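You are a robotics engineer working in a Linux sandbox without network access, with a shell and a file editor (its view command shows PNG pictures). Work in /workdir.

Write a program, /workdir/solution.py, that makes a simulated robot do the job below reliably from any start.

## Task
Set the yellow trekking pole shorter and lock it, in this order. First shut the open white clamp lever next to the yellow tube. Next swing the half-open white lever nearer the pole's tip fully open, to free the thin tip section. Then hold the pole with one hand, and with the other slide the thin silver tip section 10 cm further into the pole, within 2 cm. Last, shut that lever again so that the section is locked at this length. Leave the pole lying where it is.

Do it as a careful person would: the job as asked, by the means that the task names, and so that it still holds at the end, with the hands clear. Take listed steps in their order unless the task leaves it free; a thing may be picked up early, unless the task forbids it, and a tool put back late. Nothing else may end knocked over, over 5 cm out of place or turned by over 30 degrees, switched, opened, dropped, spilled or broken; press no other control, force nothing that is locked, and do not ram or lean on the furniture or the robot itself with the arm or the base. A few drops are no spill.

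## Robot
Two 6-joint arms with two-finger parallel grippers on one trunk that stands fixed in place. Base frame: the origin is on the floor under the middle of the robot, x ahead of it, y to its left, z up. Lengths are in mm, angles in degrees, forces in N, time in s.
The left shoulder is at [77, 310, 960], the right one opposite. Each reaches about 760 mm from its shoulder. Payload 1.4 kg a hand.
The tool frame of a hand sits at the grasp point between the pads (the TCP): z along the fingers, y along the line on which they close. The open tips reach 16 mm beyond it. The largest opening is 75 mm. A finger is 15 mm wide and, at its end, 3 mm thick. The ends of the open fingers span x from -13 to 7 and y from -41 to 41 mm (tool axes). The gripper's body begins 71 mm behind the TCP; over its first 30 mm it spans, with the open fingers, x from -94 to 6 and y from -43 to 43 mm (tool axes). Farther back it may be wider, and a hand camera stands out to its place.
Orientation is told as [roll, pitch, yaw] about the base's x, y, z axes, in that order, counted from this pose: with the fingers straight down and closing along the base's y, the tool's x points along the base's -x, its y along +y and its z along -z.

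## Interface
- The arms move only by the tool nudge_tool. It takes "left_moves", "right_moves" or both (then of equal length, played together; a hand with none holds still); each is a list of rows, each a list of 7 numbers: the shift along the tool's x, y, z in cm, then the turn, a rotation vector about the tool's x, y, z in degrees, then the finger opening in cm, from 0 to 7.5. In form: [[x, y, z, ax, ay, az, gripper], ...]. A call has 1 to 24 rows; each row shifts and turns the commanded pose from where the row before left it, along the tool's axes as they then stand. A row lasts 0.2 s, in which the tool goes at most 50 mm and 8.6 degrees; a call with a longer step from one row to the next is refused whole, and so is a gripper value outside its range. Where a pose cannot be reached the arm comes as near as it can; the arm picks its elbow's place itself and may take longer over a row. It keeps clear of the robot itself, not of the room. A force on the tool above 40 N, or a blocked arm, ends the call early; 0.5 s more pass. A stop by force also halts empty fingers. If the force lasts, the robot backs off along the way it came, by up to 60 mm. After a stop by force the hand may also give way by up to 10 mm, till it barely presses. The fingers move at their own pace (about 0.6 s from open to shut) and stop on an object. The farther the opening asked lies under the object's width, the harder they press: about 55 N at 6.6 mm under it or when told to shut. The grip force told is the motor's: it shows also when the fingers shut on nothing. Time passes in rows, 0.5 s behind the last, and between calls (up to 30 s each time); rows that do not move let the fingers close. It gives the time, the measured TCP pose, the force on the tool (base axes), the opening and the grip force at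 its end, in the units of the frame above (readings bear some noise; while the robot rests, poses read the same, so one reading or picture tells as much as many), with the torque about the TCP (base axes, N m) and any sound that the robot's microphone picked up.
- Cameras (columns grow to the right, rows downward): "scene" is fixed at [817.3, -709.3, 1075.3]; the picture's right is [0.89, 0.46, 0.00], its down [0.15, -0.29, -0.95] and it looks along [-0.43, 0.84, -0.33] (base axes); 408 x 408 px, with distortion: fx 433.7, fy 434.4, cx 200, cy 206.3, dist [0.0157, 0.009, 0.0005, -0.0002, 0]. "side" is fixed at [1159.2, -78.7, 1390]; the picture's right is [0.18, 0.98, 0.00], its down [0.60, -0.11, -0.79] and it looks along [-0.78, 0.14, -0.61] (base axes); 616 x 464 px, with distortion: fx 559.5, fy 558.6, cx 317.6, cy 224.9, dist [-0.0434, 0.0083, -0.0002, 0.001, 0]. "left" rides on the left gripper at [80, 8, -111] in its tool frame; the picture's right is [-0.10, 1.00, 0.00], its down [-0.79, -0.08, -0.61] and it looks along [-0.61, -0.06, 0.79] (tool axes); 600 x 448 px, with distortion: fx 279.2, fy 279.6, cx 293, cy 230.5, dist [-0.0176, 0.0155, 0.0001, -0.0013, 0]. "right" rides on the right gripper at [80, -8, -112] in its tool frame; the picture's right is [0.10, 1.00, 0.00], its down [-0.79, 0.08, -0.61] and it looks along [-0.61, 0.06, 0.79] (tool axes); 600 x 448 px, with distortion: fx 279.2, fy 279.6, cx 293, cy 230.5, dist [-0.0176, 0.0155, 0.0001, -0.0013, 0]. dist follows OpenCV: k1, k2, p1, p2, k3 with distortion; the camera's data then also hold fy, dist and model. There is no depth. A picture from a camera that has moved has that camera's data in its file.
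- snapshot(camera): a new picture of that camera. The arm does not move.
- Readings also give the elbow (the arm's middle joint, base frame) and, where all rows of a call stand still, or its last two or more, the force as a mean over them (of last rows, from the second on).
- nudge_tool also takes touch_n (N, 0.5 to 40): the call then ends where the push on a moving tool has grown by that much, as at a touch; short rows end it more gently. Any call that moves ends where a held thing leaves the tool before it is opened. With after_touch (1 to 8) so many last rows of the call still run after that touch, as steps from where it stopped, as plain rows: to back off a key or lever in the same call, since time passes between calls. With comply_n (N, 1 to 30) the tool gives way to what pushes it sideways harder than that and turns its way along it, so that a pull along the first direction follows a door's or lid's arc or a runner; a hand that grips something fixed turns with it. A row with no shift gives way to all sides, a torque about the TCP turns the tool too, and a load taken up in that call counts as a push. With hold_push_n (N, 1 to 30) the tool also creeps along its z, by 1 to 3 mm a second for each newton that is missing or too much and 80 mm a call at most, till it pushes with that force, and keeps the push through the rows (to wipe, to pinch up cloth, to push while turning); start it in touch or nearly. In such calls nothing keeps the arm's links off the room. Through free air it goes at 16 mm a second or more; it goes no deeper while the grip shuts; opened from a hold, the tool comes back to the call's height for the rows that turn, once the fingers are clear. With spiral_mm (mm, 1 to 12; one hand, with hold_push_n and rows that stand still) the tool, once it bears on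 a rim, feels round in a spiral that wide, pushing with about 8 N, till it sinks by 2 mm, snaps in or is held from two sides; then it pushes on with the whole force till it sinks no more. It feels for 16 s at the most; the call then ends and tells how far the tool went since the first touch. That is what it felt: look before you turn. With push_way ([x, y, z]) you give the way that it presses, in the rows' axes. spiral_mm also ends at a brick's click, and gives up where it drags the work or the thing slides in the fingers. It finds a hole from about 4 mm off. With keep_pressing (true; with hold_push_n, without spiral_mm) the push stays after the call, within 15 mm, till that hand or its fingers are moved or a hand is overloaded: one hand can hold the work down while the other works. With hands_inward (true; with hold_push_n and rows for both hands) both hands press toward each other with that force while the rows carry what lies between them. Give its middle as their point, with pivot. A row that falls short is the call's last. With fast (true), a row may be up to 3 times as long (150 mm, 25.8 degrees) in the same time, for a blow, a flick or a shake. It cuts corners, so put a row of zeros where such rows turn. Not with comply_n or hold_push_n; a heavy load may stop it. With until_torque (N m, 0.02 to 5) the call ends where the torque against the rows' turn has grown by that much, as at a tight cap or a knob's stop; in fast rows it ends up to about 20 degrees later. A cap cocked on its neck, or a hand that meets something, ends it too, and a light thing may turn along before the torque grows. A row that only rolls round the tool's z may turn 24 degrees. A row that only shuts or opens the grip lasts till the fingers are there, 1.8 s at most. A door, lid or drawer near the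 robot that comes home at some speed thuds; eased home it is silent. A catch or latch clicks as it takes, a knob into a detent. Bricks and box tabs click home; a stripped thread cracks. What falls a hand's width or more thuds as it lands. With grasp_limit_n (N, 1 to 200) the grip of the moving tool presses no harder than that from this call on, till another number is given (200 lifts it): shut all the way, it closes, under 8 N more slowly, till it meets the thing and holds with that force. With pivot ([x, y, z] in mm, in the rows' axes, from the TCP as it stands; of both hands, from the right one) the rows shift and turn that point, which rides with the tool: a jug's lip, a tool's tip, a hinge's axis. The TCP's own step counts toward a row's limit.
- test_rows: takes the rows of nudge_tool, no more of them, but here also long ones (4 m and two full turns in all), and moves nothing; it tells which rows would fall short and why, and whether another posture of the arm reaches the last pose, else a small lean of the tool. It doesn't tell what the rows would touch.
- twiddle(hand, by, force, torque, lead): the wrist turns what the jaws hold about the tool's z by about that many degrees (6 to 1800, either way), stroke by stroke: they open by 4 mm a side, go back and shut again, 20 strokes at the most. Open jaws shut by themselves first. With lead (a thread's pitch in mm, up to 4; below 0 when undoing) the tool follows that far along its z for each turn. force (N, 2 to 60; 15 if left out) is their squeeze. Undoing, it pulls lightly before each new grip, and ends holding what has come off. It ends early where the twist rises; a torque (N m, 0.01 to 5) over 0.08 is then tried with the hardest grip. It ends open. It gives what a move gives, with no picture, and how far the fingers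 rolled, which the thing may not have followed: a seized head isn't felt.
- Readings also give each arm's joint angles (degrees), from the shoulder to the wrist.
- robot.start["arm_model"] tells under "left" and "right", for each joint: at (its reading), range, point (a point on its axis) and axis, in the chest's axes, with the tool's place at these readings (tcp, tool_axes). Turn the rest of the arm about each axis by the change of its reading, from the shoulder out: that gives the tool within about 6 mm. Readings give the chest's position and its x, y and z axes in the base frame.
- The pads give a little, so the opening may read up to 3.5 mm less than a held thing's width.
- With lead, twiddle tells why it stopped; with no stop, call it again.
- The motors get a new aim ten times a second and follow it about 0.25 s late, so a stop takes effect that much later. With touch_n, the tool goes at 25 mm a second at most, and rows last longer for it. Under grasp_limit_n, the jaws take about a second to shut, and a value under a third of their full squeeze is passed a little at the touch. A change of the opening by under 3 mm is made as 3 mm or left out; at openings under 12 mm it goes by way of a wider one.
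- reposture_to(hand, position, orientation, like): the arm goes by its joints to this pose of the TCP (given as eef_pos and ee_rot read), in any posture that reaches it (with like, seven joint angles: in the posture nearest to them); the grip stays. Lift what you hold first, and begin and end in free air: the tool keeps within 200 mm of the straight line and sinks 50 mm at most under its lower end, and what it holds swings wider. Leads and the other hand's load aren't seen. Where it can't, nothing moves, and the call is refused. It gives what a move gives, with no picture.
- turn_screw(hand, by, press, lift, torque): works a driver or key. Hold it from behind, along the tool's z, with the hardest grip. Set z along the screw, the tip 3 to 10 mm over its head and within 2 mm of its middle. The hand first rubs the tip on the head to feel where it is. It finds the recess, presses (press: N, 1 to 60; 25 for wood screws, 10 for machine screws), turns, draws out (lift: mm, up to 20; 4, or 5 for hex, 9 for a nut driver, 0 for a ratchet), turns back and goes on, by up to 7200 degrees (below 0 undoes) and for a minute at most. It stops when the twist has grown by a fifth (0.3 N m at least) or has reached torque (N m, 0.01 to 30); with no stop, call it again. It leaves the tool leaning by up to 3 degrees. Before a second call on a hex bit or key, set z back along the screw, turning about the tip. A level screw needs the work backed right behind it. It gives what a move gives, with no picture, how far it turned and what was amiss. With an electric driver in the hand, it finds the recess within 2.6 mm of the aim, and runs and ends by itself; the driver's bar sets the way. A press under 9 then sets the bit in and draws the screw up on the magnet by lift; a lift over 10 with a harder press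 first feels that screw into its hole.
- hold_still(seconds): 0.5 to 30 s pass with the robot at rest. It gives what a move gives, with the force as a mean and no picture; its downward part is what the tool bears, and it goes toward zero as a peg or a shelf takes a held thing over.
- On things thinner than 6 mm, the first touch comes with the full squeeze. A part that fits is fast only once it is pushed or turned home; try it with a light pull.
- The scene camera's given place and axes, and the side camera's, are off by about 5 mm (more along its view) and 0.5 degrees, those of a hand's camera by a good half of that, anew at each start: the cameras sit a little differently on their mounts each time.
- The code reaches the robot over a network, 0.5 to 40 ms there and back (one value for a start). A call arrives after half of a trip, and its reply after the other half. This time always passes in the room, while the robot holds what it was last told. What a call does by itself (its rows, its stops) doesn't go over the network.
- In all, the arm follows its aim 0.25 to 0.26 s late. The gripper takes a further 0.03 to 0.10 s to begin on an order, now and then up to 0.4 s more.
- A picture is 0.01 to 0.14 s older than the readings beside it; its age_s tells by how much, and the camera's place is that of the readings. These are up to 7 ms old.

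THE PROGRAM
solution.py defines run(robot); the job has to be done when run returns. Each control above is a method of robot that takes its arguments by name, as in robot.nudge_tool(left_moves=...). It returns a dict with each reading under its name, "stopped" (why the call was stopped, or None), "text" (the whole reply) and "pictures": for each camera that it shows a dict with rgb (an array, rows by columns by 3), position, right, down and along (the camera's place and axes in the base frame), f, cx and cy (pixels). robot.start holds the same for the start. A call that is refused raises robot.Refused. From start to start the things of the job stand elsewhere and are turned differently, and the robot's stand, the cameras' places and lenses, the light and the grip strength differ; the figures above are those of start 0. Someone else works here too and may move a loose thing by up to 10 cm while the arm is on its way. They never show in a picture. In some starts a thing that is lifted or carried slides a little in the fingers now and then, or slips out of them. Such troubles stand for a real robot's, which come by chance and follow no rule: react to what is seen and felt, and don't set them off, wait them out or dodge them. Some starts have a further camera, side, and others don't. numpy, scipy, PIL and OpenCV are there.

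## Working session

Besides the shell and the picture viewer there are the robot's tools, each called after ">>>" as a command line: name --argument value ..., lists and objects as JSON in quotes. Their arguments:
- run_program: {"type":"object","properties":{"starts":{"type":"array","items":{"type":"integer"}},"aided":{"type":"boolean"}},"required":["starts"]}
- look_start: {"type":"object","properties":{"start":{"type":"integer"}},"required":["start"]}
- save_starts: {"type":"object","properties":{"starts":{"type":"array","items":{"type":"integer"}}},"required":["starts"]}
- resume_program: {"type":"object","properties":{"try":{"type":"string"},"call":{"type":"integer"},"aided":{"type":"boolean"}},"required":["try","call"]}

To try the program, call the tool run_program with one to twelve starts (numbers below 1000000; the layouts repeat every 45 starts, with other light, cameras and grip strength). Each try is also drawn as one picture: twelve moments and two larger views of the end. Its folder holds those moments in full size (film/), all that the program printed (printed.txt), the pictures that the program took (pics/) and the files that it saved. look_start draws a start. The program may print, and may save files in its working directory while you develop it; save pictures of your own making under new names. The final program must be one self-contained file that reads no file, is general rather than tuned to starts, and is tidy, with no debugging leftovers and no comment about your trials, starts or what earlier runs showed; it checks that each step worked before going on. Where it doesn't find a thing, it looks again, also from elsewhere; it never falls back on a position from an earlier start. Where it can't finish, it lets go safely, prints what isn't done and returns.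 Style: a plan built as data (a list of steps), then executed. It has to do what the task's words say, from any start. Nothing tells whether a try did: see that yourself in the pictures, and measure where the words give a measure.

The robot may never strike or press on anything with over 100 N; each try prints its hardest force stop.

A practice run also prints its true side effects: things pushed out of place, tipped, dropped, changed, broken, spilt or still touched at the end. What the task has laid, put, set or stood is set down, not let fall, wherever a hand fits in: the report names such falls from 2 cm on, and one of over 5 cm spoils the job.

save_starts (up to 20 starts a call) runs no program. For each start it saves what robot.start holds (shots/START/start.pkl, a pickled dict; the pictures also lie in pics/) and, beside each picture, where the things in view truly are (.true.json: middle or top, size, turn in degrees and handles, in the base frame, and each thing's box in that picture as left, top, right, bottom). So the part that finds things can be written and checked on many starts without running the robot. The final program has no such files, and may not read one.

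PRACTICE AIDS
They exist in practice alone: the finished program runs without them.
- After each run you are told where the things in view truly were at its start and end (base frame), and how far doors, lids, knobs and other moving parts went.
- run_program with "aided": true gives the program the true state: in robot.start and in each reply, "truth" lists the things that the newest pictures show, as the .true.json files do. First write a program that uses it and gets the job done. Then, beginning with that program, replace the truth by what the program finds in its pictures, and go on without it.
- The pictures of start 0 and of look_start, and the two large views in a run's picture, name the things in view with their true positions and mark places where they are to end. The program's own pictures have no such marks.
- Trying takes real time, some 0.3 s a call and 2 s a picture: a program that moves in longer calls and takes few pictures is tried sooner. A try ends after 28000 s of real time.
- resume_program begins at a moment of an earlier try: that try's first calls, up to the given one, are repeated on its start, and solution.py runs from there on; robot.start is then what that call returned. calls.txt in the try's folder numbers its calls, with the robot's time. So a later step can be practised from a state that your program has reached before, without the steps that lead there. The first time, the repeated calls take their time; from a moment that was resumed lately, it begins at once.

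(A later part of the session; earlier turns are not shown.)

```bash
cd /workdir && cat src/f_hand.py && cat src/z_dev.py && cat build.sh key.sh
```

```text
# ---------------------------------------------------------------- moving a hand

WIDE, POKING = 75.0, 8.0                    # finger openings
BRISK, GENTLE, CAREFUL = 32.0, 15.0, 5.0    # mm for each row of a move


def camera_offset(view, tcp, axes, gap):
    """By how much a hand's camera sits off its given place, from where its fingers appear, and the share of them found."""
    points, inward = [], []
    for side in (-1, 1):
        corners = tcp + (FINGER_OUTLINE + (0, gap / 2, 0)) * (1, side, 1) @ axes.T
        for start, end in zip(corners, corners[1:]):
            points += [start + share * (end - start) for share in (np.arange(6) + 0.5) / 6]
            run = view.project(end) - view.project(start)
            inward += [side * unit([run[1], -run[0]])] * 6
    points, inward = np.array(points), np.array(inward)
    channel = np.full(len(points), BLACK)
    options = np.array(list(itertools.product(np.arange(-9, 9.1, 1.5), repeat=3)))
    pixels = view.project(points - (options @ axes.T)[:, None])
    contrast = np.tanh(view.sample(channel, pixels + 2.5 * inward) - view.sample(channel, pixels - 2.5 * inward))
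    offset = options[np.argmax(np.nan_to_num(contrast).sum(1) - 0.5 * (options ** 2).sum(1) / 4 ** 2)]
    for reach in (3, 2.5, 2):
        pixels = view.project(points - (np.vstack([offset, offset + np.eye(3)]) @ axes.T)[:, None])
        miss, strength = view.edge_offsets(channel, pixels[0], inward, reach)
        jacobian = ((pixels[1:] - pixels[0]) * inward).sum(-1).T
        weight = np.nan_to_num(strength) / (1 + miss ** 2)
        offset = offset + np.linalg.solve(jacobian.T @ (weight[:, None] * jacobian) + np.eye(3) / 16, jacobian.T @ (weight * miss) - offset / 16)
    return offset, weight.mean()


def play(robot, hands, paths):
    """Lead each hand's command along its path of joint angles, all together, and take the new readings."""
    length = max(len(path) for path in paths.values())
    paths = {hand: np.pad(path, ((0, length - len(path)), (0, 0)), "edge") for hand, path in paths.items()}
    for first in range(0, length, 24):
        pieces = {hand: path[first:first + 24] for hand, path in paths.items()}
        reply = robot.nudge_tool(**{hand.side + "_moves": hand.rows_along(piece) for hand, piece in pieces.items()})
        for hand in hands:
            hand.read(reply)
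        if reply["stopped"]:
            for hand in hands:
                hand.forget_command()
            raise Failure(reply["stopped"])
        if "out of reach" in reply["text"]:
            for hand in paths:
                hand.forget_command()
            return
        for hand, piece in pieces.items():
            hand.command = piece[-1]


class Hand:
    """One arm. Its joints are soft, so the command leads them by friction and sag, and by any push that is wanted."""

    def __init__(self, robot, side, hands):
        self.robot, self.side, self.hands = robot, side, hands
        start = robot.start
        self.arm = Arm(start["arm_model"][side], np.array(start["chest position"]), np.array(start["chest axes"]))
        self.read(start)
        self.forget_command()
        self.opening = self.gap
        self.bearing = self.last_look = None
        self.camera_offset, self.offset_quality = np.zeros(3), 0.3

    def read(self, reply):
        self.tcp, self.axes = np.array(reply[self.side + "_eef_pos"], float), tool_axes(reply[self.side + "_ee_rot"])
        self.gap = reply[self.side + "_finger_gap"]
        self.joints = self.arm.inverse(self.tcp, self.axes)

    def forget_command(self):
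        self.command, self.lead, self.heading = self.joints, np.zeros(6), np.zeros(6)

    def learn_lead(self):
        """In free air, what the joints fall short of their command is sag and friction."""
        self.lead = self.command - self.joints

    @property
    def pole(self):
        return self.bearing.pole

    @property
    def stance_axes(self):
        return self.pole.frame.T @ turn(self.bearing.skew) @ self.axes

    def place(self, point):
        """Where a point of the tool is, in pole coordinates."""
        return self.pole.local(self.tcp) + self.stance_axes @ point

    def joints_for(self, place, axes, point):
        return self.arm.inverse(*self.bearing.pose(np.array(place, float), axes, point), least_bend=17.0)

    def rows_along(self, path):
        tcp, axes, _, _ = self.arm.forward(np.vstack([self.command, path]))
        back = axes[:-1].transpose(0, 2, 1)
        shifts = (back @ np.diff(tcp, axis=0)[..., None])[..., 0]
        return np.column_stack([shifts / 10, rotvec(back @ axes[1:]), np.full(len(path), self.opening / 10)]).tolist()

    def path_through(self, aims, pace):
        """The commands that take the joints to each aim in turn. Friction is taken up first, and a quick move eases out."""
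        command, pieces = self.command, []
        for aim in aims:
            change = np.clip((aim + self.lead - command) / 0.3, -1, 1)
            turnabout = np.abs(change) * (np.sign(change) - self.heading)
            self.heading, self.lead = self.heading + turnabout, self.lead + JOINT_FRICTION * turnabout
            start = command + JOINT_FRICTION * turnabout
            command = np.clip(aim + self.lead, self.arm.limits[:, 0] + 0.5, self.arm.limits[:, 1] - 0.5)
            rows = self.arm.rows_between(start, command, pace)
            eased = pace >= GENTLE and len(aims) == 1
            left = np.linspace(1, 0, max(2 * rows, 4) + 1) ** 2 if eased else np.linspace(1, 0, rows + 1)
            pieces.append(command + np.outer(left if turnabout.any() else left[1:], start - command))
        return np.vstack(pieces)

    def drive(self, aims, pace):
        play(self.robot, self.hands, {self: self.path_through(aims, pace)})

    def move(self, place, axes, point, pace=GENTLE):
        """Move a point of the tool to a place in pole coordinates without correcting, as where something may be touched."""
        self.drive([self.joints_for(place, axes, point)], pace)

    def go(self, place, axes, point, pace=GENTLE, within=6.0):
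        """Move through free air, and correct until the point is that near to the place."""
        miss = np.inf
        for _ in range(5):
            self.move(place, axes, point, pace)
            before, miss = miss, self.place(point) - place
            if np.linalg.norm(miss) > within + 12 and np.linalg.norm(miss - before) < 6:
                break
            self.learn_lead()
            if np.linalg.norm(miss) < within:
                break
        if np.linalg.norm(miss) > within + 12:
            raise Failure(f"the {self.side} hand is kept from its place")

    def trace(self, places, axes, point):
        """Lead a point on from the first place through the others, against light resistance, making up for sideways drift."""
        places, drift = np.array(places, float), np.zeros(3)
        for place, way in zip(places[1:], unit(np.diff(places, axis=0))):
            self.move(place - drift, axes, point, CAREFUL)
            miss = self.place(point) - place
            drift += 0.7 * (miss - way * (miss @ way))

    def feel(self, place, axes, point, distance):
        """Move the tool along its fingers, from having the point at the place, until it is held back. Gives how far it got.

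        A pole that overhangs the table tips rather than stopping the hand; then it lifts the other one.
        """
        way, other = axes[:, 2], next(hand for hand in self.hands if hand is not self)
        lags, other_tcp = [], other.tcp
        for length in np.arange(CAREFUL, distance, CAREFUL):
            self.move(place + length * way, axes, point, CAREFUL)
            lags.append(length - (self.place(point) - place) @ way)
            stalled = len(lags) > 3 and lags[-1] > 10 and lags[-1] - lags[-3] > 5.5
            if stalled or np.linalg.norm(other.tcp - other_tcp) > 0.9:
                note("   FELT", r1(5 + 5 * np.arange(len(lags)) - lags), "" if stalled else "LIFT")
                return length - lags[-1]
        note("   FELT nothing", r1(5 + 5 * np.arange(len(lags)) - lags))
        raise Failure(f"the {self.side} hand felt nothing under it")

    def press(self, place, axes, point, forces):
        """Push with each force (t, s, h) in turn on what a point of the tool touches at the place."""
        touching = self.joints_for(place, axes, point)
        self.drive([touching + self.arm.deflection(touching, self.pole.frame @ force) for force in forces], BRISK)

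    def give(self):
        """How many mm the arm gives for each newton that it bears down."""
        return np.linalg.norm(self.arm.forward(self.joints + self.arm.deflection(self.joints, -UP))[0] - self.tcp)

    def set_fingers(self, opening):
        if opening != self.opening:
            self.opening = opening
            play(self.robot, self.hands, {self: np.tile(self.command, (3, 1))})

    def view(self):
        """A new picture from the hand's camera, with the hand itself left out."""
        view = View(self.robot.snapshot(camera=self.side)["pictures"][self.side])
        offset, quality = camera_offset(view, self.tcp, self.axes, self.gap)
        if quality > self.offset_quality and self.gap > 30:
            self.camera_offset, self.offset_quality = offset, quality
        view.eye = view.eye + self.axes @ self.camera_offset
        for body in [(FINGER + (0, self.gap / 2, 0)) * (1, side, 1) for side in (-1, 1)] + [PALM]:
            view.hide(self.tcp + body @ self.axes.T, 4)
        return view

    def look(self, shift):
        """Correct the bearing from a new picture; the pole may have shifted that much. Gives the picture and the pole in it, or None."""
        if self.last_look is not None:
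            moved = np.linalg.norm(self.tcp - self.last_look[0])
            turned = np.linalg.norm(rotvec(self.axes @ self.last_look[1].T))
            self.bearing.loosen(self.tcp, 0.3 + 0.1 * shift, shift + 0.025 * moved + min(0.1 * turned, 8),
                                0.4 + 0.004 * moved + min(0.04 * turned, 3), 1.5)
        self.last_look = self.tcp, self.axes
        view = self.view()
        loose = copy(self.bearing)
        loose.loosen(self.tcp, 4.0, 20.0, 0.5)
        fit, loose_fit = (fit_pole(view, bearing.expected(self.tcp)[0]) for bearing in (self.bearing, loose))
        bearing, fit = (loose, loose_fit) if loose_fit.match > 1.2 * fit.match + 5 else (self.bearing, fit)
        if fit.share < (0.35 if fit.match > 5 else 0.65):
            return None
        self.bearing = bearing
        self.bearing.update(self.tcp, fit)
        return view, fit.pole


# ---- development logging
import pickle, sys, traceback, time, builtins
LOG = []; LINES = []; TRUTH = {}; LAST = {}
def note(*a): LINES.append(' '.join(str(x) for x in a))
def print(*a): builtins.print(str(a[0])[:150]); note('PRINT', *a)
class Spy:
    def __init__(s, r): s.r = r; s.start = r.start; s.Refused = r.Refused; s.n = 0; s.last = r.start; s.see(r.start); LAST['spy'] = s
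    def see(s, rep):
        for t in rep.get('truth') or []:
            for k in ['upper lever', 'lower lever', 'lower section', 'middle section']:
                if k in t['name'] and 'eight' in t['name']: TRUTH[k] = t
    def __getattr__(s, name):
        def call(**kw):
            rep = getattr(s.r, name)(**kw); s.n += 1; s.see(rep)
            if 'left_eef_pos' in rep: s.last = rep
            if rep['stopped'] or 'reach' in rep['text']: note('  !!', s.n, rep['text'][:420].replace('\n', ' '))
            for w in ('click', 'thud', 'sound', 'crack'):
                if w in rep['text']: note('  SOUND', s.n, rep['text'][max(0, rep['text'].index(w) - 30):][:80].replace('\n', ' ')); break
            return rep
        return call
def tr(): return '[' + ' '.join(f"{TRUTH[k]['now']:.0f}" for k in ['upper lever', 'lower lever', 'lower section', 'middle section'] if k in TRUTH) + ']'
PEEK = False
def peek():
    if not PEEK or not TRUTH: return ''
    LAST['spy'].snapshot(camera='scene'); return tr()
def r1(x): return ' '.join(f'{v:.1f}' for v in np.ravel(x))
_move, _look, _fit, _meas, _fing, _sil = Hand.move, Hand.look, fit_pole, lever_scores, Hand.set_fingers, measure_silver
def move(s, place, axes, point, pace=GENTLE):
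    _move(s, place, axes, point, pace)
    other = [h for h in s.hands if h is not s][0]
    note(f'  {s.robot.n} {s.side[0]} to', r1(place), '| at', r1(s.place(point)), '| F', r1(np.array(s.robot.last[s.side + '_force']) @ s.pole.frame), '| o', r1(other.place(TCP) if other.bearing else 0), '| dq', r1(s.command - s.joints))
def fing(s, o):
    n = s.robot.n; _fing(s, o)
    if s.robot.n > n: note(f'  {s.robot.n} {s.side[0]} fingers {o:.0f} ->', s.gap)
def fit_pole(view, pole, samples=1200):
    f = _fit(view, pole, samples); LAST['fits'] = LAST.get('fits', [])[-1:] + [(f, pole)]; return f
def look(s, *a, **k):
    r = None
    try:
        was = s.place(FINGERTIP); r = _look(s, *a, **k); return r
    finally:
        loose = r is not None and LAST['fits'][1][0].pole is r[1]; f, prior = LAST['fits'][int(loose)]
        LOG.append(dict(n=s.robot.n, side=s.side, tcp=s.tcp, axes=s.axes, gap=s.gap, offset=s.camera_offset, prior=vars(prior).copy(), fit=vars(f.pole).copy(), truth=dict(TRUTH), step=LAST.get('step'), ok=r is not None))
        note(f'{s.robot.n} {s.side[0]} LOOK{"-c" if s.gap < 12 else ""} m={f.match:.0f} sh={f.share:.2f} jump', r1(s.place(FINGERTIP) - was), 'sd', r1(np.sqrt(np.diag(prior.doubt))[:3]), 'skew', r1(s.bearing.skew @ s.pole.frame), tr(), 'FAIL' if r is None else 'LOOSE' if loose else '')
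def lever_scores(view, pole, lever):
    r = _meas(view, pole, lever); LOG[-1]['lever'] = lever; note('   LEVER', lever, LEVER_ANGLES[np.argmax(r)], f'{r.max():.2f}', tr(), 'view', r1(unit(pole.local(view.eye) - (LEVER_PLACES[lever], 0, 20)))); return r
def measure_silver(view, pole):
    LOG[-1]['silver'] = True; return _sil(view, pole)
Hand.move, Hand.look, Hand.set_fingers = move, look, fing
LEADS = []; _drive, _learn = Hand.path_through, Hand.learn_lead
def pt(s, aims, pace):
    before = dict(side=s.side, n=s.robot.n, joints=s.joints, command=s.command, lead=s.lead, heading=s.heading, aims=aims, pace=pace)
    r = _drive(s, aims, pace); LEADS.append(dict(before, path=r, heading2=s.heading, lead2=s.lead)); return r
def ll(s):
    [l for l in LEADS if l['side'] == s.side][-1].update(free=True, after=s.joints); _learn(s)
Hand.path_through, Hand.learn_lead = pt, ll
_choose = Job.choose
def choose(job, action):
    _choose(job, action); note('   STANCE', job.stance.t, 'c', r1(job.stance.cost), 'x', r1(job.stance.axes[:, 0]), 'z', r1(job.stance.axes[:, 2]))
Job.choose = choose
def _wrap(name, fn):
    def g(job, *a):
        LAST['step'] = name; note('==', name, job.robot.n); return fn(job, *a)
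    return g
PLAN = [replace(p, action=_wrap(p.name, p.action)) for p in PLAN]
_run = run
def run(robot):
    try: _run(Spy(robot))
    except Exception: note(traceback.format_exc()); builtins.print(traceback.format_exc()[-160:])
    open('log.txt', 'w').write('\n'.join(LINES)); pickle.dump(LOG, open('looks.pkl', 'wb')); pickle.dump(LEADS, open('leads.pkl', 'wb'))
#!/bin/bash
cd /workdir; cat src/[a-g]_*.py > solution.py
if [ "$1" != final ]; then cat src/z_dev.py >> solution.py; fi
python -c "import ast;ast.parse(open('solution.py').read())"
#!/bin/bash
for d in /workdir/runs/$1_*; do echo "# $(basename $d)"; grep -E "${2:-TOUCH|SLID|SILVER|NOT}|FAIL|LOOSE|!!|Error|PRINT [CNT][^h]|SOUND" $d/log.txt | cut -c1-130; done
```

```bash
cd /workdir && cat src/a_base.py src/b_pole.py src/d_arm.py src/e_stance.py
```

```text
"""Shorten the yellow trekking pole by 10 cm and lock it again.

One hand holds the pole down by its yellow tube while the other works the levers and the
tip section. Lengths are in mm, angles in degrees and forces in N.
"""
import itertools
from copy import copy
from dataclasses import dataclass, replace
from functools import cached_property, partial

import cv2
import numpy as np
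from scipy.linalg import block_diag
from scipy.ndimage import maximum_filter1d
from scipy.spatial.transform import Rotation

UP = np.array([0.0, 0.0, 1.0])


class Failure(Exception):
    """A step could not be done."""


def unit(v):
    v = np.asarray(v, float)
    return v / np.linalg.norm(v, axis=-1, keepdims=True)


def turn(rotvec):
    """Rotation matrix (or matrices) of a rotation vector in degrees."""
    return Rotation.from_rotvec(np.array(rotvec, float), degrees=True).as_matrix()


def rotvec(matrix):
    return Rotation.from_matrix(matrix).as_rotvec(degrees=True)


def tool_axes(roll_pitch_yaw):
    """The tool's axes, as columns, from an orientation as the robot tells it."""
    return Rotation.from_euler("xyz", roll_pitch_yaw, degrees=True).as_matrix() @ np.diag([-1.0, 1.0, -1.0])


# ---------------------------------------------------------------- the pole
# Pole coordinates: t runs along the axis from the upper lever towards the tip, s sideways
# (the way the levers shut) and h upwards.

YELLOW, GREY, BLACK, DARK, *GRAIN = range(7)            # the channels of View.features
YELLOW_TUBE = (-278.0, -71.0)
YELLOW_WIDTH, TIP_WIDTH = 18.0, 14.0
UPPER, LOWER = 0, 1
LEVER_PLACES = (0.0, 147.0)
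LEVER_OPEN = 110.0
LEVER_ANGLES = np.arange(0.0, LEVER_OPEN + 1, 5)
PIVOT = np.array([-17.3, 12.0])
BLADE = np.array([                          # s and h from the pivot when shut, half thickness, half width
    [0, 0, 4.3, 10.5], [6, 2.6, 2.2, 9.3], [12, 4.0, 1.8, 8.4], [18, 4.2, 1.7, 8.6], [24, 2.6, 1.6, 8.8], [31, -1.6, 1.4, 8.0]])
MOUTH = 160.0                               # where the tip section leaves the lower clamp
PARTS = [                                   # look, from t, to t, radius there and there, how sharp the outline is
    (BLACK, -465, -315, 15.0, 14.0, 0),
    (BLACK, -315, -278, 12.0, 11.5, 1),
    (YELLOW, -278, -88, 9.0, 9.0, 1),
    (BLACK, -58, -26, 9.0, 9.0, 1),
    (BLACK, -26, -9, 10.5, 13.2, 1),
    (BLACK, -9, 12, 13.2, 13.2, 1),
    (GREY, 13, 120.5, 8.0, 8.0, 1),
    (BLACK, 120.5, 138, 9.5, 12.2, 1),
    (BLACK, 138, 159, 12.2, 12.2, 1),
]
FERRULE = [(0, 14, 8.0, 8.0), (14, 70, 6.5, 4.0)]
RINGS = [                                   # channel, t, its side, radius before and after, clear run, sharpness
    (YELLOW, -278.0, 1, 11.5, 9.0, 30, 2.0),
    (YELLOW, YELLOW_TUBE[1], -1, 9.0, 9.0, 30, 0.5),
    (DARK, 13.0, -1, 12.5, 8.0, 20, 2.0),
    (DARK, 120.5, 1, 8.0, 9.5, 14, 3.0),
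    (DARK, MOUTH, -1, 11.5, 7.0, 20, 2.0),
]
MIDDLE_MARKS = (18.5, 43.5, 68.5)           # the lines of the scale on the middle section
LAST_MARK, MARK_SPACING = 48.0, 25.0        # those on the tip section, counted from its ferrule
ZIGZAG = ((-75, 105), (-13, 13))            # the yellow ends in a slant: angle from the top, and shift along t


@dataclass
class Edges:
    """Points on outlines and colour borders, in pole coordinates."""
    points: np.ndarray
    inward: np.ndarray                      # towards the side where the channel is high
    channel: np.ndarray
    depth: np.ndarray                       # how far both sides keep their look
    sharpness: np.ndarray                   # how exactly the place is known

    @property
    def rings(self):
        return self.inward[:, 0] != 0

    def where(self, chosen):
        return Edges(*(values[chosen] for values in vars(self).values()))


def blade_points(angle):
    """The lever's middle line (s, h) at this angle."""
    c, s = np.cos(np.radians(angle)), np.sin(np.radians(angle))
    return PIVOT + BLADE[:, :2] @ np.array([[c, s], [-s, c]])


def blade_sides(lever, angle):
    """The two long edges (t, s, h) of a lever's blade at this angle."""
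    return np.array([np.column_stack([LEVER_PLACES[lever] + side * BLADE[:, 3], blade_points(angle)]) for side in (-1, 1)])


def bent(points, changes, offsets=0.0):
    """Points, with offsets, after changes (dt, ds, dh, yaw, pitch, slide of the tip) of the pole, in its old coordinates."""
    spin = turn(np.stack([0 * changes[..., 3], -changes[..., 4], changes[..., 3]], -1))
    slid = points + offsets + (points[:, :1] > MOUTH) * changes[..., None, 5:] * (1, 0, 0)
    return slid @ np.swapaxes(spin, -1, -2) + changes[..., None, :3]


@dataclass(frozen=True)
class Pole:
    """Where the pole is believed to lie and how it is set."""
    origin: np.ndarray
    axis: np.ndarray
    doubt: np.ndarray                       # covariance of dt, ds, dh, yaw, pitch and slide
    silver: float = 204.0                   # length of the tip section's bare tube
    levers: tuple = (LEVER_OPEN, LEVER_OPEN / 2)
    roll: float = 0.0
    bare_from: float = -np.inf              # before this t a hand may cover it

    @cached_property
    def frame(self):
        side = unit(np.cross(UP, self.axis))
        return turn(self.roll * self.axis) @ np.column_stack([self.axis, side, np.cross(self.axis, side)])

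    def world(self, points):
        return self.origin + np.asarray(points, float) @ self.frame.T

    def local(self, points):
        return (points - self.origin) @ self.frame

    def changed(self, change, doubt):
        origin, ahead = self.world(bent(np.array([[0.0, 0, 0], [1, 0, 0]]), change))
        return replace(self, origin=origin, axis=ahead - origin, silver=self.silver + change[5], doubt=doubt)

    def turn_effect(self, centre):
        """The change of pose for each degree that the pole is turned about the centre, about the base's axes."""
        shifts = np.cross(np.radians(np.eye(3)), self.origin - centre) @ self.frame
        return np.vstack([shifts.T, self.frame[:, 2], -self.frame[:, 1], np.zeros(3)])

    def loosened(self, centre, degrees, shift, slide=0.0):
        """The same pole, less sure by a turn about the centre, a shift (each one size, or one for t, s and h) and a slide."""
        effect = np.hstack([np.eye(6, 3) * shift, self.turn_effect(centre) @ self.frame * degrees, np.eye(6, 1, -5) * slide])
        return replace(self, doubt=self.doubt + effect @ effect.T)

    def edges(self, eye, spacing):
        """The edges that are seen from the eye, clear of the levers, their lugs and the holding hand."""
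        eye = self.local(eye)
        along, front = np.eye(3)[0], unit(eye * (0, 1, 1))
        across = np.cross(along, front)
        end = MOUTH + self.silver
        parts = PARTS + [(GREY, MOUTH, end, 7.0, 7.0, 1)]
        parts += [(GREY, end + t0, end + t1, r0, r1, 0) for t0, t1, r0, r1 in FERRULE]
        rows = []
        for channel, t0, t1, r0, r1, sharpness in parts:
            for t in np.arange(t0 + spacing / 2, t1, spacing):
                r = np.interp(t, (t0, t1), (r0, r1))
                rows += [[*(t * along + side * r * across), *(-side * across), channel, r, sharpness] for side in (-1, 1)]
        marks = [(t, 8.0) for t in MIDDLE_MARKS] + [(t, 7.0) for t in np.arange(end - LAST_MARK, MOUTH + 4, -MARK_SPACING)]
        rings = RINGS + [(DARK, end, 1, 7.0, 8.0, 14, 0.5)]
        rings += [(DARK, t - 0.7 * side, side, r, r, 0.9, 1.0) for t, r in marks for side in (-1, 1)]
        for channel, t, side, before, after, run, sharpness in rings:
            r = before if eye[0] < t else after
            for u in np.linspace(-0.6, 0.6, 5) * min(before, after):
                point = t * along + u * across + np.sqrt(r * r - u * u) * front
                around = np.degrees(np.arctan2(point[1], point[2]))
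                if t == YELLOW_TUBE[1]:
                    point[0] += np.interp(around, *ZIGZAG, period=360)
                if run > 1 or abs(around) < 45:
                    rows.append([*point, *(side * along), channel, run, sharpness])
        rows = np.array(rows)
        balls = np.array([[t, *point, 10.0] for t, angle in zip(LEVER_PLACES, self.levers)
                          for point in [(PIVOT[0], 0.0), *blade_points(angle)[::2], blade_points(angle)[-1]]])
        passing = np.linalg.norm(np.cross(balls[:, :3] - eye, unit(rows[:, :3] - eye)[:, None]), axis=-1)
        behind = (balls[:, :3] - eye) @ unit(rows[:, :3] - eye).T > np.linalg.norm(rows[:, :3] - eye, axis=1)
        clear = (passing > balls[:, 3]) | (behind.T & (rows[:, 3:4] != 0))
        rows = rows[clear.all(1) & (rows[:, 0] > self.bare_from)]
        return Edges(rows[:, :3], rows[:, 3:6], rows[:, 6].astype(int), rows[:, 7], rows[:, 8])


# ---------------------------------------------------------------- arms

TIP = 16.0                                  # the fingertips reach this far beyond the TCP
HAND_BALLS = np.array([                     # x, y, z in tool axes and radius: the hand without its fingertips
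    [-25, 0, -22, 10], [-50, 0, -52, 12], [0, 0, -40, 14],
    [-80, 30, -82, 18], [-80, -30, -82, 18], [-8, 42, -76, 18], [-8, -42, -76, 18],
    [-44, 28, -92, 28], [-44, -28, -92, 28], [-44, 0, -135, 42], [-44, 0, -180, 45],
    [30, 0, -118, 14], [82, 0, -113, 24]], float)
TCP = np.zeros(3)
FINGERTIP = np.array([2.0, 0.0, TIP])       # the point between the fingertips
FINGER = np.array([                         # corners of one finger; y counts from its pad
    [6, 0, 16], [-2, 0, 16], [6, 3, 16], [6, 8, -12], [6, 22, -42], [6, 22, -64], [6, 0, -64],
    [-21, 0, -2], [-55, 0, -45], [-55, 0, -64]], float)
FINGER_EDGES = np.array([[0, 0.18, -0.98], [0, -0.18, -0.98], [-0.72, 0, -0.69]])     # from the fingertips upwards
FINGER_OUTLINE = np.array([                 # one finger as the hand's camera sees it, from the outer side round the tip
    [6, 17.7, -34], [6, 8, -11], [6, 5.4, 2], [6, 3, 16], [6, -0.6, 16], [-16, 0, -2], [-36, 0, -32]], float)
CAMERA = np.array([80.0, 0.0, -111.0])
PALM = np.array(list(itertools.product((6, -94), (-55, 55), (-62, -105))), float)
JOINT_FRICTION = np.array([0.2, 0.75, 0.35, 0.3, 0.3, 0.3])         # degrees that a joint trails its command
JOINT_STIFFNESS = np.array([80.0, 80.0, 80.0, 10.0, 10.0, 10.0])     # N m per radian


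def angle_about(axis, start, end):
    """The turn about the axis that takes one direction to the other."""
    return np.degrees(np.arctan2(np.cross(start, end) @ axis, (start * end).sum(-1) - (start @ axis) * (end @ axis)))


class Arm:
    """Kinematics of one arm. Every method takes joint angles with any number of leading axes."""
    JOINTS = [0, 1, 3, 4, 5, 6]

    def __init__(self, model, chest, chest_axes):
        self.home = np.array(model["at"])[self.JOINTS]
        self.limits = np.array(model["range"])[self.JOINTS]
        self.points = chest + np.array(model["point"])[self.JOINTS] @ chest_axes
        self.shafts = unit(np.array(model["axis"])[self.JOINTS] @ chest_axes)
        self.tcp = chest + np.array(model["tcp"]) @ chest_axes
        u, _, vt = np.linalg.svd((np.array(model["tool_axes"]) @ chest_axes).T)
        self.axes = u @ vt

    def forward(self, joints):
        """TCP, tool axes, and a point and the direction of each joint's axis."""
        joints = np.asarray(joints, float)
        lead = joints.shape[:-1]
        spins = turn((self.shafts * (joints - self.home)[..., None]).reshape(-1, 3)).reshape(*lead, 6, 3, 3)
        spin, shift = np.broadcast_to(np.eye(3), (*lead, 3, 3)), np.zeros((*lead, 3))
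        points, shafts = [], []
        for k in range(6):
            points.append(spin @ self.points[k] + shift)
            shafts.append(spin @ self.shafts[k])
            spin = spin @ spins[..., k, :, :]
            shift = points[-1] - spin @ self.points[k]
        return spin @ self.tcp + shift, spin @ self.axes, np.stack(points, -2), np.stack(shafts, -2)

    def inverse(self, tcp, axes, least_bend=0.0):
        """Elbow-up joint angles for the poses; where the arm is too short, it points towards them with its elbow bent that much."""
        shape = np.broadcast_shapes(np.shape(tcp)[:-1], np.shape(axes)[:-2])
        tcp = np.broadcast_to(tcp, (*shape, 3)).reshape(-1, 3)
        spin = np.broadcast_to(axes, (*shape, 3, 3)).reshape(-1, 3, 3) @ self.axes.T
        base, shoulder, elbow, pitch, swing, roll = self.points
        upright, level, _, _, side, shaft = self.shafts
        wrist = roll + shaft * ((swing - roll) @ shaft)
        goal = tcp + spin @ (wrist - self.tcp) - base
        q0 = angle_about(upright, wrist - base, goal)
        back = turn(-q0[:, None] * upright)
        goal = base + (back @ goal[..., None])[..., 0]
        basis = np.column_stack([level, unit(side - level * (side @ level)), unit(np.cross(level, side))])
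        basis[:, 1:] *= np.sign(basis[:, 2] @ shaft)
        skew = angle_about(basis[:, 1], basis[:, 2], shaft)
        bend, q4, q5 = Rotation.from_matrix(basis.T @ back @ spin @ turn(skew * basis[:, 1]) @ basis).as_euler("XYZ", degrees=True).T
        q4 = (q4 - skew) * np.sign(basis[:, 1] @ side)
        reach = goal - turn(bend[:, None] * level) @ (wrist - pitch) - shoulder
        upper, fore = elbow - shoulder, pitch - elbow
        a, b = np.linalg.norm(upper), np.linalg.norm(fore)
        cosine = ((reach ** 2).sum(1) - a * a - b * b) / (2 * a * b)
        q2 = np.degrees(np.arccos(np.clip(cosine, -1, np.cos(np.radians(least_bend))))) - angle_about(level, upper, fore)
        q1 = angle_about(level, upper + turn(q2[:, None] * level) @ fore, reach)
        joints = (self.home + np.column_stack([q0, q1, q2, bend - q1 - q2, q4, q5]) + 180) % 360 - 180
        return joints.reshape(*shape, 6)

    def room(self, joints):
        """How far each joint is from its limits; the elbow counts as at its limit when it is nearly straight."""
        return np.minimum(joints - self.limits[:, 0] - (0, 0, 30, 0, 0, 0), self.limits[:, 1] - joints)

    def rows_between(self, start, end, pace):
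        """How many rows a straight move of the joints takes at this many mm a row."""
        tcp, axes, _, _ = self.forward(np.linspace(start, end, 13))
        steps = np.linalg.norm(np.diff(tcp, axis=0), axis=1) / pace
        turns = np.linalg.norm(rotvec(axes[1:] @ axes[:-1].transpose(0, 2, 1)), axis=1) / 5.0
        return int(12 * max(steps.max(), turns.max())) + 1

    def deflection(self, joints, force):
        """How far the joints' command must lead for the fingertips to push with this force."""
        tcp, axes, points, shafts = self.forward(joints)
        return np.degrees(np.cross(shafts, tcp + TIP * axes[:, 2] - points) @ force / 1000 / JOINT_STIFFNESS)

    def balls(self, joints):
        """Balls (x, y, z, radius) that fill the hand and then the arm."""
        tcp, axes, points, _ = self.forward(joints)
        hand = tcp[..., None, :] + HAND_BALLS[:, :3] @ np.swapaxes(axes, -1, -2)
        links = [points[..., k, :] + share * (points[..., k + 1, :] - points[..., k, :])
                 for k in (1, 2, 3) for share in (0.0, 0.25, 0.5, 0.75)] + [points[..., 4, :]]
        centres = np.concatenate([hand, np.stack(links, -2)], -2)
        radii = np.r_[HAND_BALLS[:, 3], np.full(len(links), 45.0)]
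        return np.concatenate([centres, np.broadcast_to(radii[:, None], (*centres.shape[:-1], 1))], -1)

    def trunk_gap(self, balls):
        """Distance from the hand to the cross beam that carries the arms."""
        centre, half = np.array([40.0, 0.0, self.points[1, 2] - 135]), np.array([118.0, 437.0, 38.0])
        hand = balls[..., :len(HAND_BALLS), :]
        return (np.linalg.norm(np.maximum(np.abs(hand[..., :3] - centre) - half, 0), axis=-1) - hand[..., 3]).min(-1)


def gap_between(balls, others):
    apart = np.linalg.norm(balls[..., :, None, :3] - others[..., None, :, :3], axis=-1)
    return (apart - balls[..., :, None, 3] - others[..., None, :, 3]).min((-1, -2))


# ---------------------------------------------------------------- choosing how each hand stands

HOVER = 80.0                                # height of the first look over each action
GRIP_HEIGHT = 5.0                           # of the TCP over the axis of a gripped tube
SLIDE = 100.0


@dataclass
class Stance:
    """Where along the pole a hand works, how it is turned in pole coordinates, and how well that suits the arm."""
    t: float
    axes: np.ndarray
    cost: float
    balls: np.ndarray


def shortfall(value, wanted, scale):
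    return (np.maximum(wanted - value, 0) / scale) ** 2


def grip_cost(axes):
    """A tube on a table is best gripped with both fingers equally low."""
    return (np.degrees(np.arcsin(axes[:, 2, 1])) / 12) ** 2


def poke_cost(axes, way, overhang):
    """The fingers must not lean over a lever that they push; the camera sees best across the pole."""
    edges = FINGER_EDGES @ axes.transpose(0, 2, 1)
    leaning = np.degrees(np.arctan2(way * edges[..., 1], edges[..., 2])).max(-1)
    return shortfall(-leaning, -overhang, 5) + shortfall(edges[..., 2].min(-1), 0.3, 0.1) + 1.5 * axes[:, 0, 0] ** 2


@dataclass
class Action:
    """What decides a stance: places along the pole with their costs, and stops (dt, s, h) that must all be reached."""
    places: dict
    stops: list
    spins: range
    point: np.ndarray
    cost: object
    keep_off: tuple = ()                    # balls (t, s, h, radius) that the fingers must clear too


def grip_action(places, runs, keep_off):
    stops = [(dt, 0, GRIP_HEIGHT + h) for dt in runs for h in (HOVER, 0)]
    return Action(places, stops, range(-90, 91, 180), TCP, grip_cost, keep_off)


def poke_action(lever, stops, way, overhang):
    stops = [(0, s, h) for s, h in [(-10, 25 + HOVER), *stops]]
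    return Action({LEVER_PLACES[lever]: 0}, stops, range(0, 360, 15), FINGERTIP, partial(poke_cost, way=way, overhang=overhang))


HOLDING = grip_action({-130: 0.6, -160: 0.2, -190: 0, -220: 0, -245: 0.4}, [0], [(-360, 0, 5, 30)])
SLIDING = grip_action({MOUTH + 45: 0.5, MOUTH + 60: 0, MOUTH + 72: 0.1, MOUTH + 85: 0.3}, [-5, SLIDE], [(LEVER_PLACES[LOWER], -12, 32, 38)])
SWEEPING = [poke_action(lever, [(-50, 55), (-50, 31), (3, 28)], 1, 45) for lever in (UPPER, LOWER)]
PRESSING = [poke_action(lever, [(0, 45), (5, 17)], 0, 45) for lever in (UPPER, LOWER)]
OPENING = poke_action(LOWER, [(25, 60), (25, 25), (-30, 30)], -1, 15)


def rate_stances(arm, bearing, action):
    """The best ways for the arm to stand for the action, the best first."""
    options = itertools.product(action.places, action.spins, range(-54, 55, 6), range(-48, 49, 6))
    t, spin, side_lean, lean = np.array(list(options), float).T
    x, y, z = np.eye(3)
    axes = turn(side_lean[:, None] * x) @ turn(lean[:, None] * y) @ turn(spin[:, None] * z) @ np.column_stack([y, x, -z])
    joints = arm.inverse(*bearing.pose(t[:, None, None] * x + np.array(action.stops, float), axes[:, None], action.point))
    fits = (arm.room(joints) > 2).all((1, 2))
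    if not fits.any():
        raise Failure("the arms cannot reach the pole as it lies")
    t, side_lean, lean, axes, joints = (values[fits] for values in (t, side_lean, lean, axes, joints))
    pole, balls = bearing.pole, arm.balls(joints)
    hand = balls[..., :len(HAND_BALLS), :]
    handle = [[*pole.world([k, 0, 6]), 24] for k in range(-470, -340, 25)]
    levers = [[*pole.world([k, s, 30]), 14] for k in LEVER_PLACES for s in (-24, -5)]
    shaft = [[*pole.world([k, 0, 0]), 11] for k in range(-330, 400, 15)]
    cost = (shortfall(arm.room(joints), 16, 5).sum(-1) + shortfall(joints[..., 2], 65, 16)
            + shortfall(arm.trunk_gap(balls), 45, 15) + shortfall(arm.trunk_gap(balls), 30, 2)
            + shortfall((hand[..., 2] - hand[..., 3]).min(-1) - pole.origin[2], 8, 4)
            + shortfall(gap_between(hand[..., 2:, :], np.array(handle + levers + shaft)), 20, 5)
            + sum(shortfall(gap_between(hand, np.array([[*pole.world(ball[:3]), ball[3]]])), 0, 5) for ball in action.keep_off)).max(-1)
    cost += (side_lean / 25) ** 2 + (lean / 22) ** 2 + action.cost(axes) + np.array([action.places[k] for k in t])
    return [Stance(t[k], axes[k], cost[k], balls[k]) for k in np.argsort(cost)[:200]]


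def best_beside(stances, other_arm, like=None, unlike=()):
    """The best stance that keeps away from the other arm's balls and is turned like and unlike the given axes, and its cost."""
    apart = gap_between(np.array([stance.balls for stance in stances]), other_arm).min(-1)
    costs = np.array([stance.cost for stance in stances]) + shortfall(apart, 55, 10)
    axes = np.array([stance.axes for stance in stances])
    if like is not None:
        costs += np.linalg.norm(rotvec(axes @ like.T), axis=1) / 120
    for tried in unlike:
        costs += shortfall(np.linalg.norm(rotvec(axes @ tried.T), axis=1), 45, 25)
    return stances[np.argmin(costs)], costs.min()


def choose_hold(holder, worker, bearing):
    """The stance for holding that leaves the other arm the best ways to work, and that arm's first stance."""
    work = [rate_stances(worker, bearing, action) for action in (SWEEPING[UPPER], OPENING, SLIDING)]
    holds = rate_stances(holder, bearing, HOLDING)[:60]
    hold = min(holds, key=lambda hold: hold.cost + sum(best_beside(stances, hold.balls[-1])[1] for stances in work))
    return hold, best_beside(work[0], hold.balls[-1])[0]


def viewpoints(arm, bearing, axes, other_arm, sights, aslant):
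    """Places for the open fingertips, well apart and the best first, from which the camera sees the sights (t, s, h, worth)."""
    sights = np.array(sights, float)
    lowest = 60 + 42 * abs(axes[2, 1])
    places = np.array(list(itertools.product(np.arange(sights[:, 0].min() - 40, sights[:, 0].max() + 41, 12), range(-84, 85, 12),
                                             lowest + np.array([0, 15, 35, 60, 90]))))
    rays = sights[:, :3] - (places + axes @ (CAMERA - FINGERTIP))[:, None]
    x, y, z = np.moveaxis(rays @ axes, -1, 0)
    down, aside = np.degrees(np.arctan2(-x, z)), np.degrees(np.arctan2(np.abs(y), np.hypot(x, z)))
    seen = np.clip(np.minimum.reduce([down, 55 - down, np.maximum(np.minimum(39 - aside, 29 - down), 13 - aside)]) / 5, 0, 1)
    slant = np.abs(unit(rays)) @ (aslant, aslant / 2, 0)
    worth = (seen * (1 + slant) / np.linalg.norm(rays, axis=-1)) @ sights[:, 3]
    joints = arm.inverse(*bearing.pose(places, axes, FINGERTIP))
    balls = arm.balls(joints)
    worth /= 1 + (shortfall(arm.room(joints), 8, 2).sum(-1) + shortfall(gap_between(balls, other_arm), 50, 15)
                  + shortfall(arm.trunk_gap(balls), 35, 8))
    while True:
        best = places[np.argmax(worth)]
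        worth *= 1 - 0.7 * np.exp(-((places - best) ** 2).sum(1) / 40 ** 2)
        yield best
```

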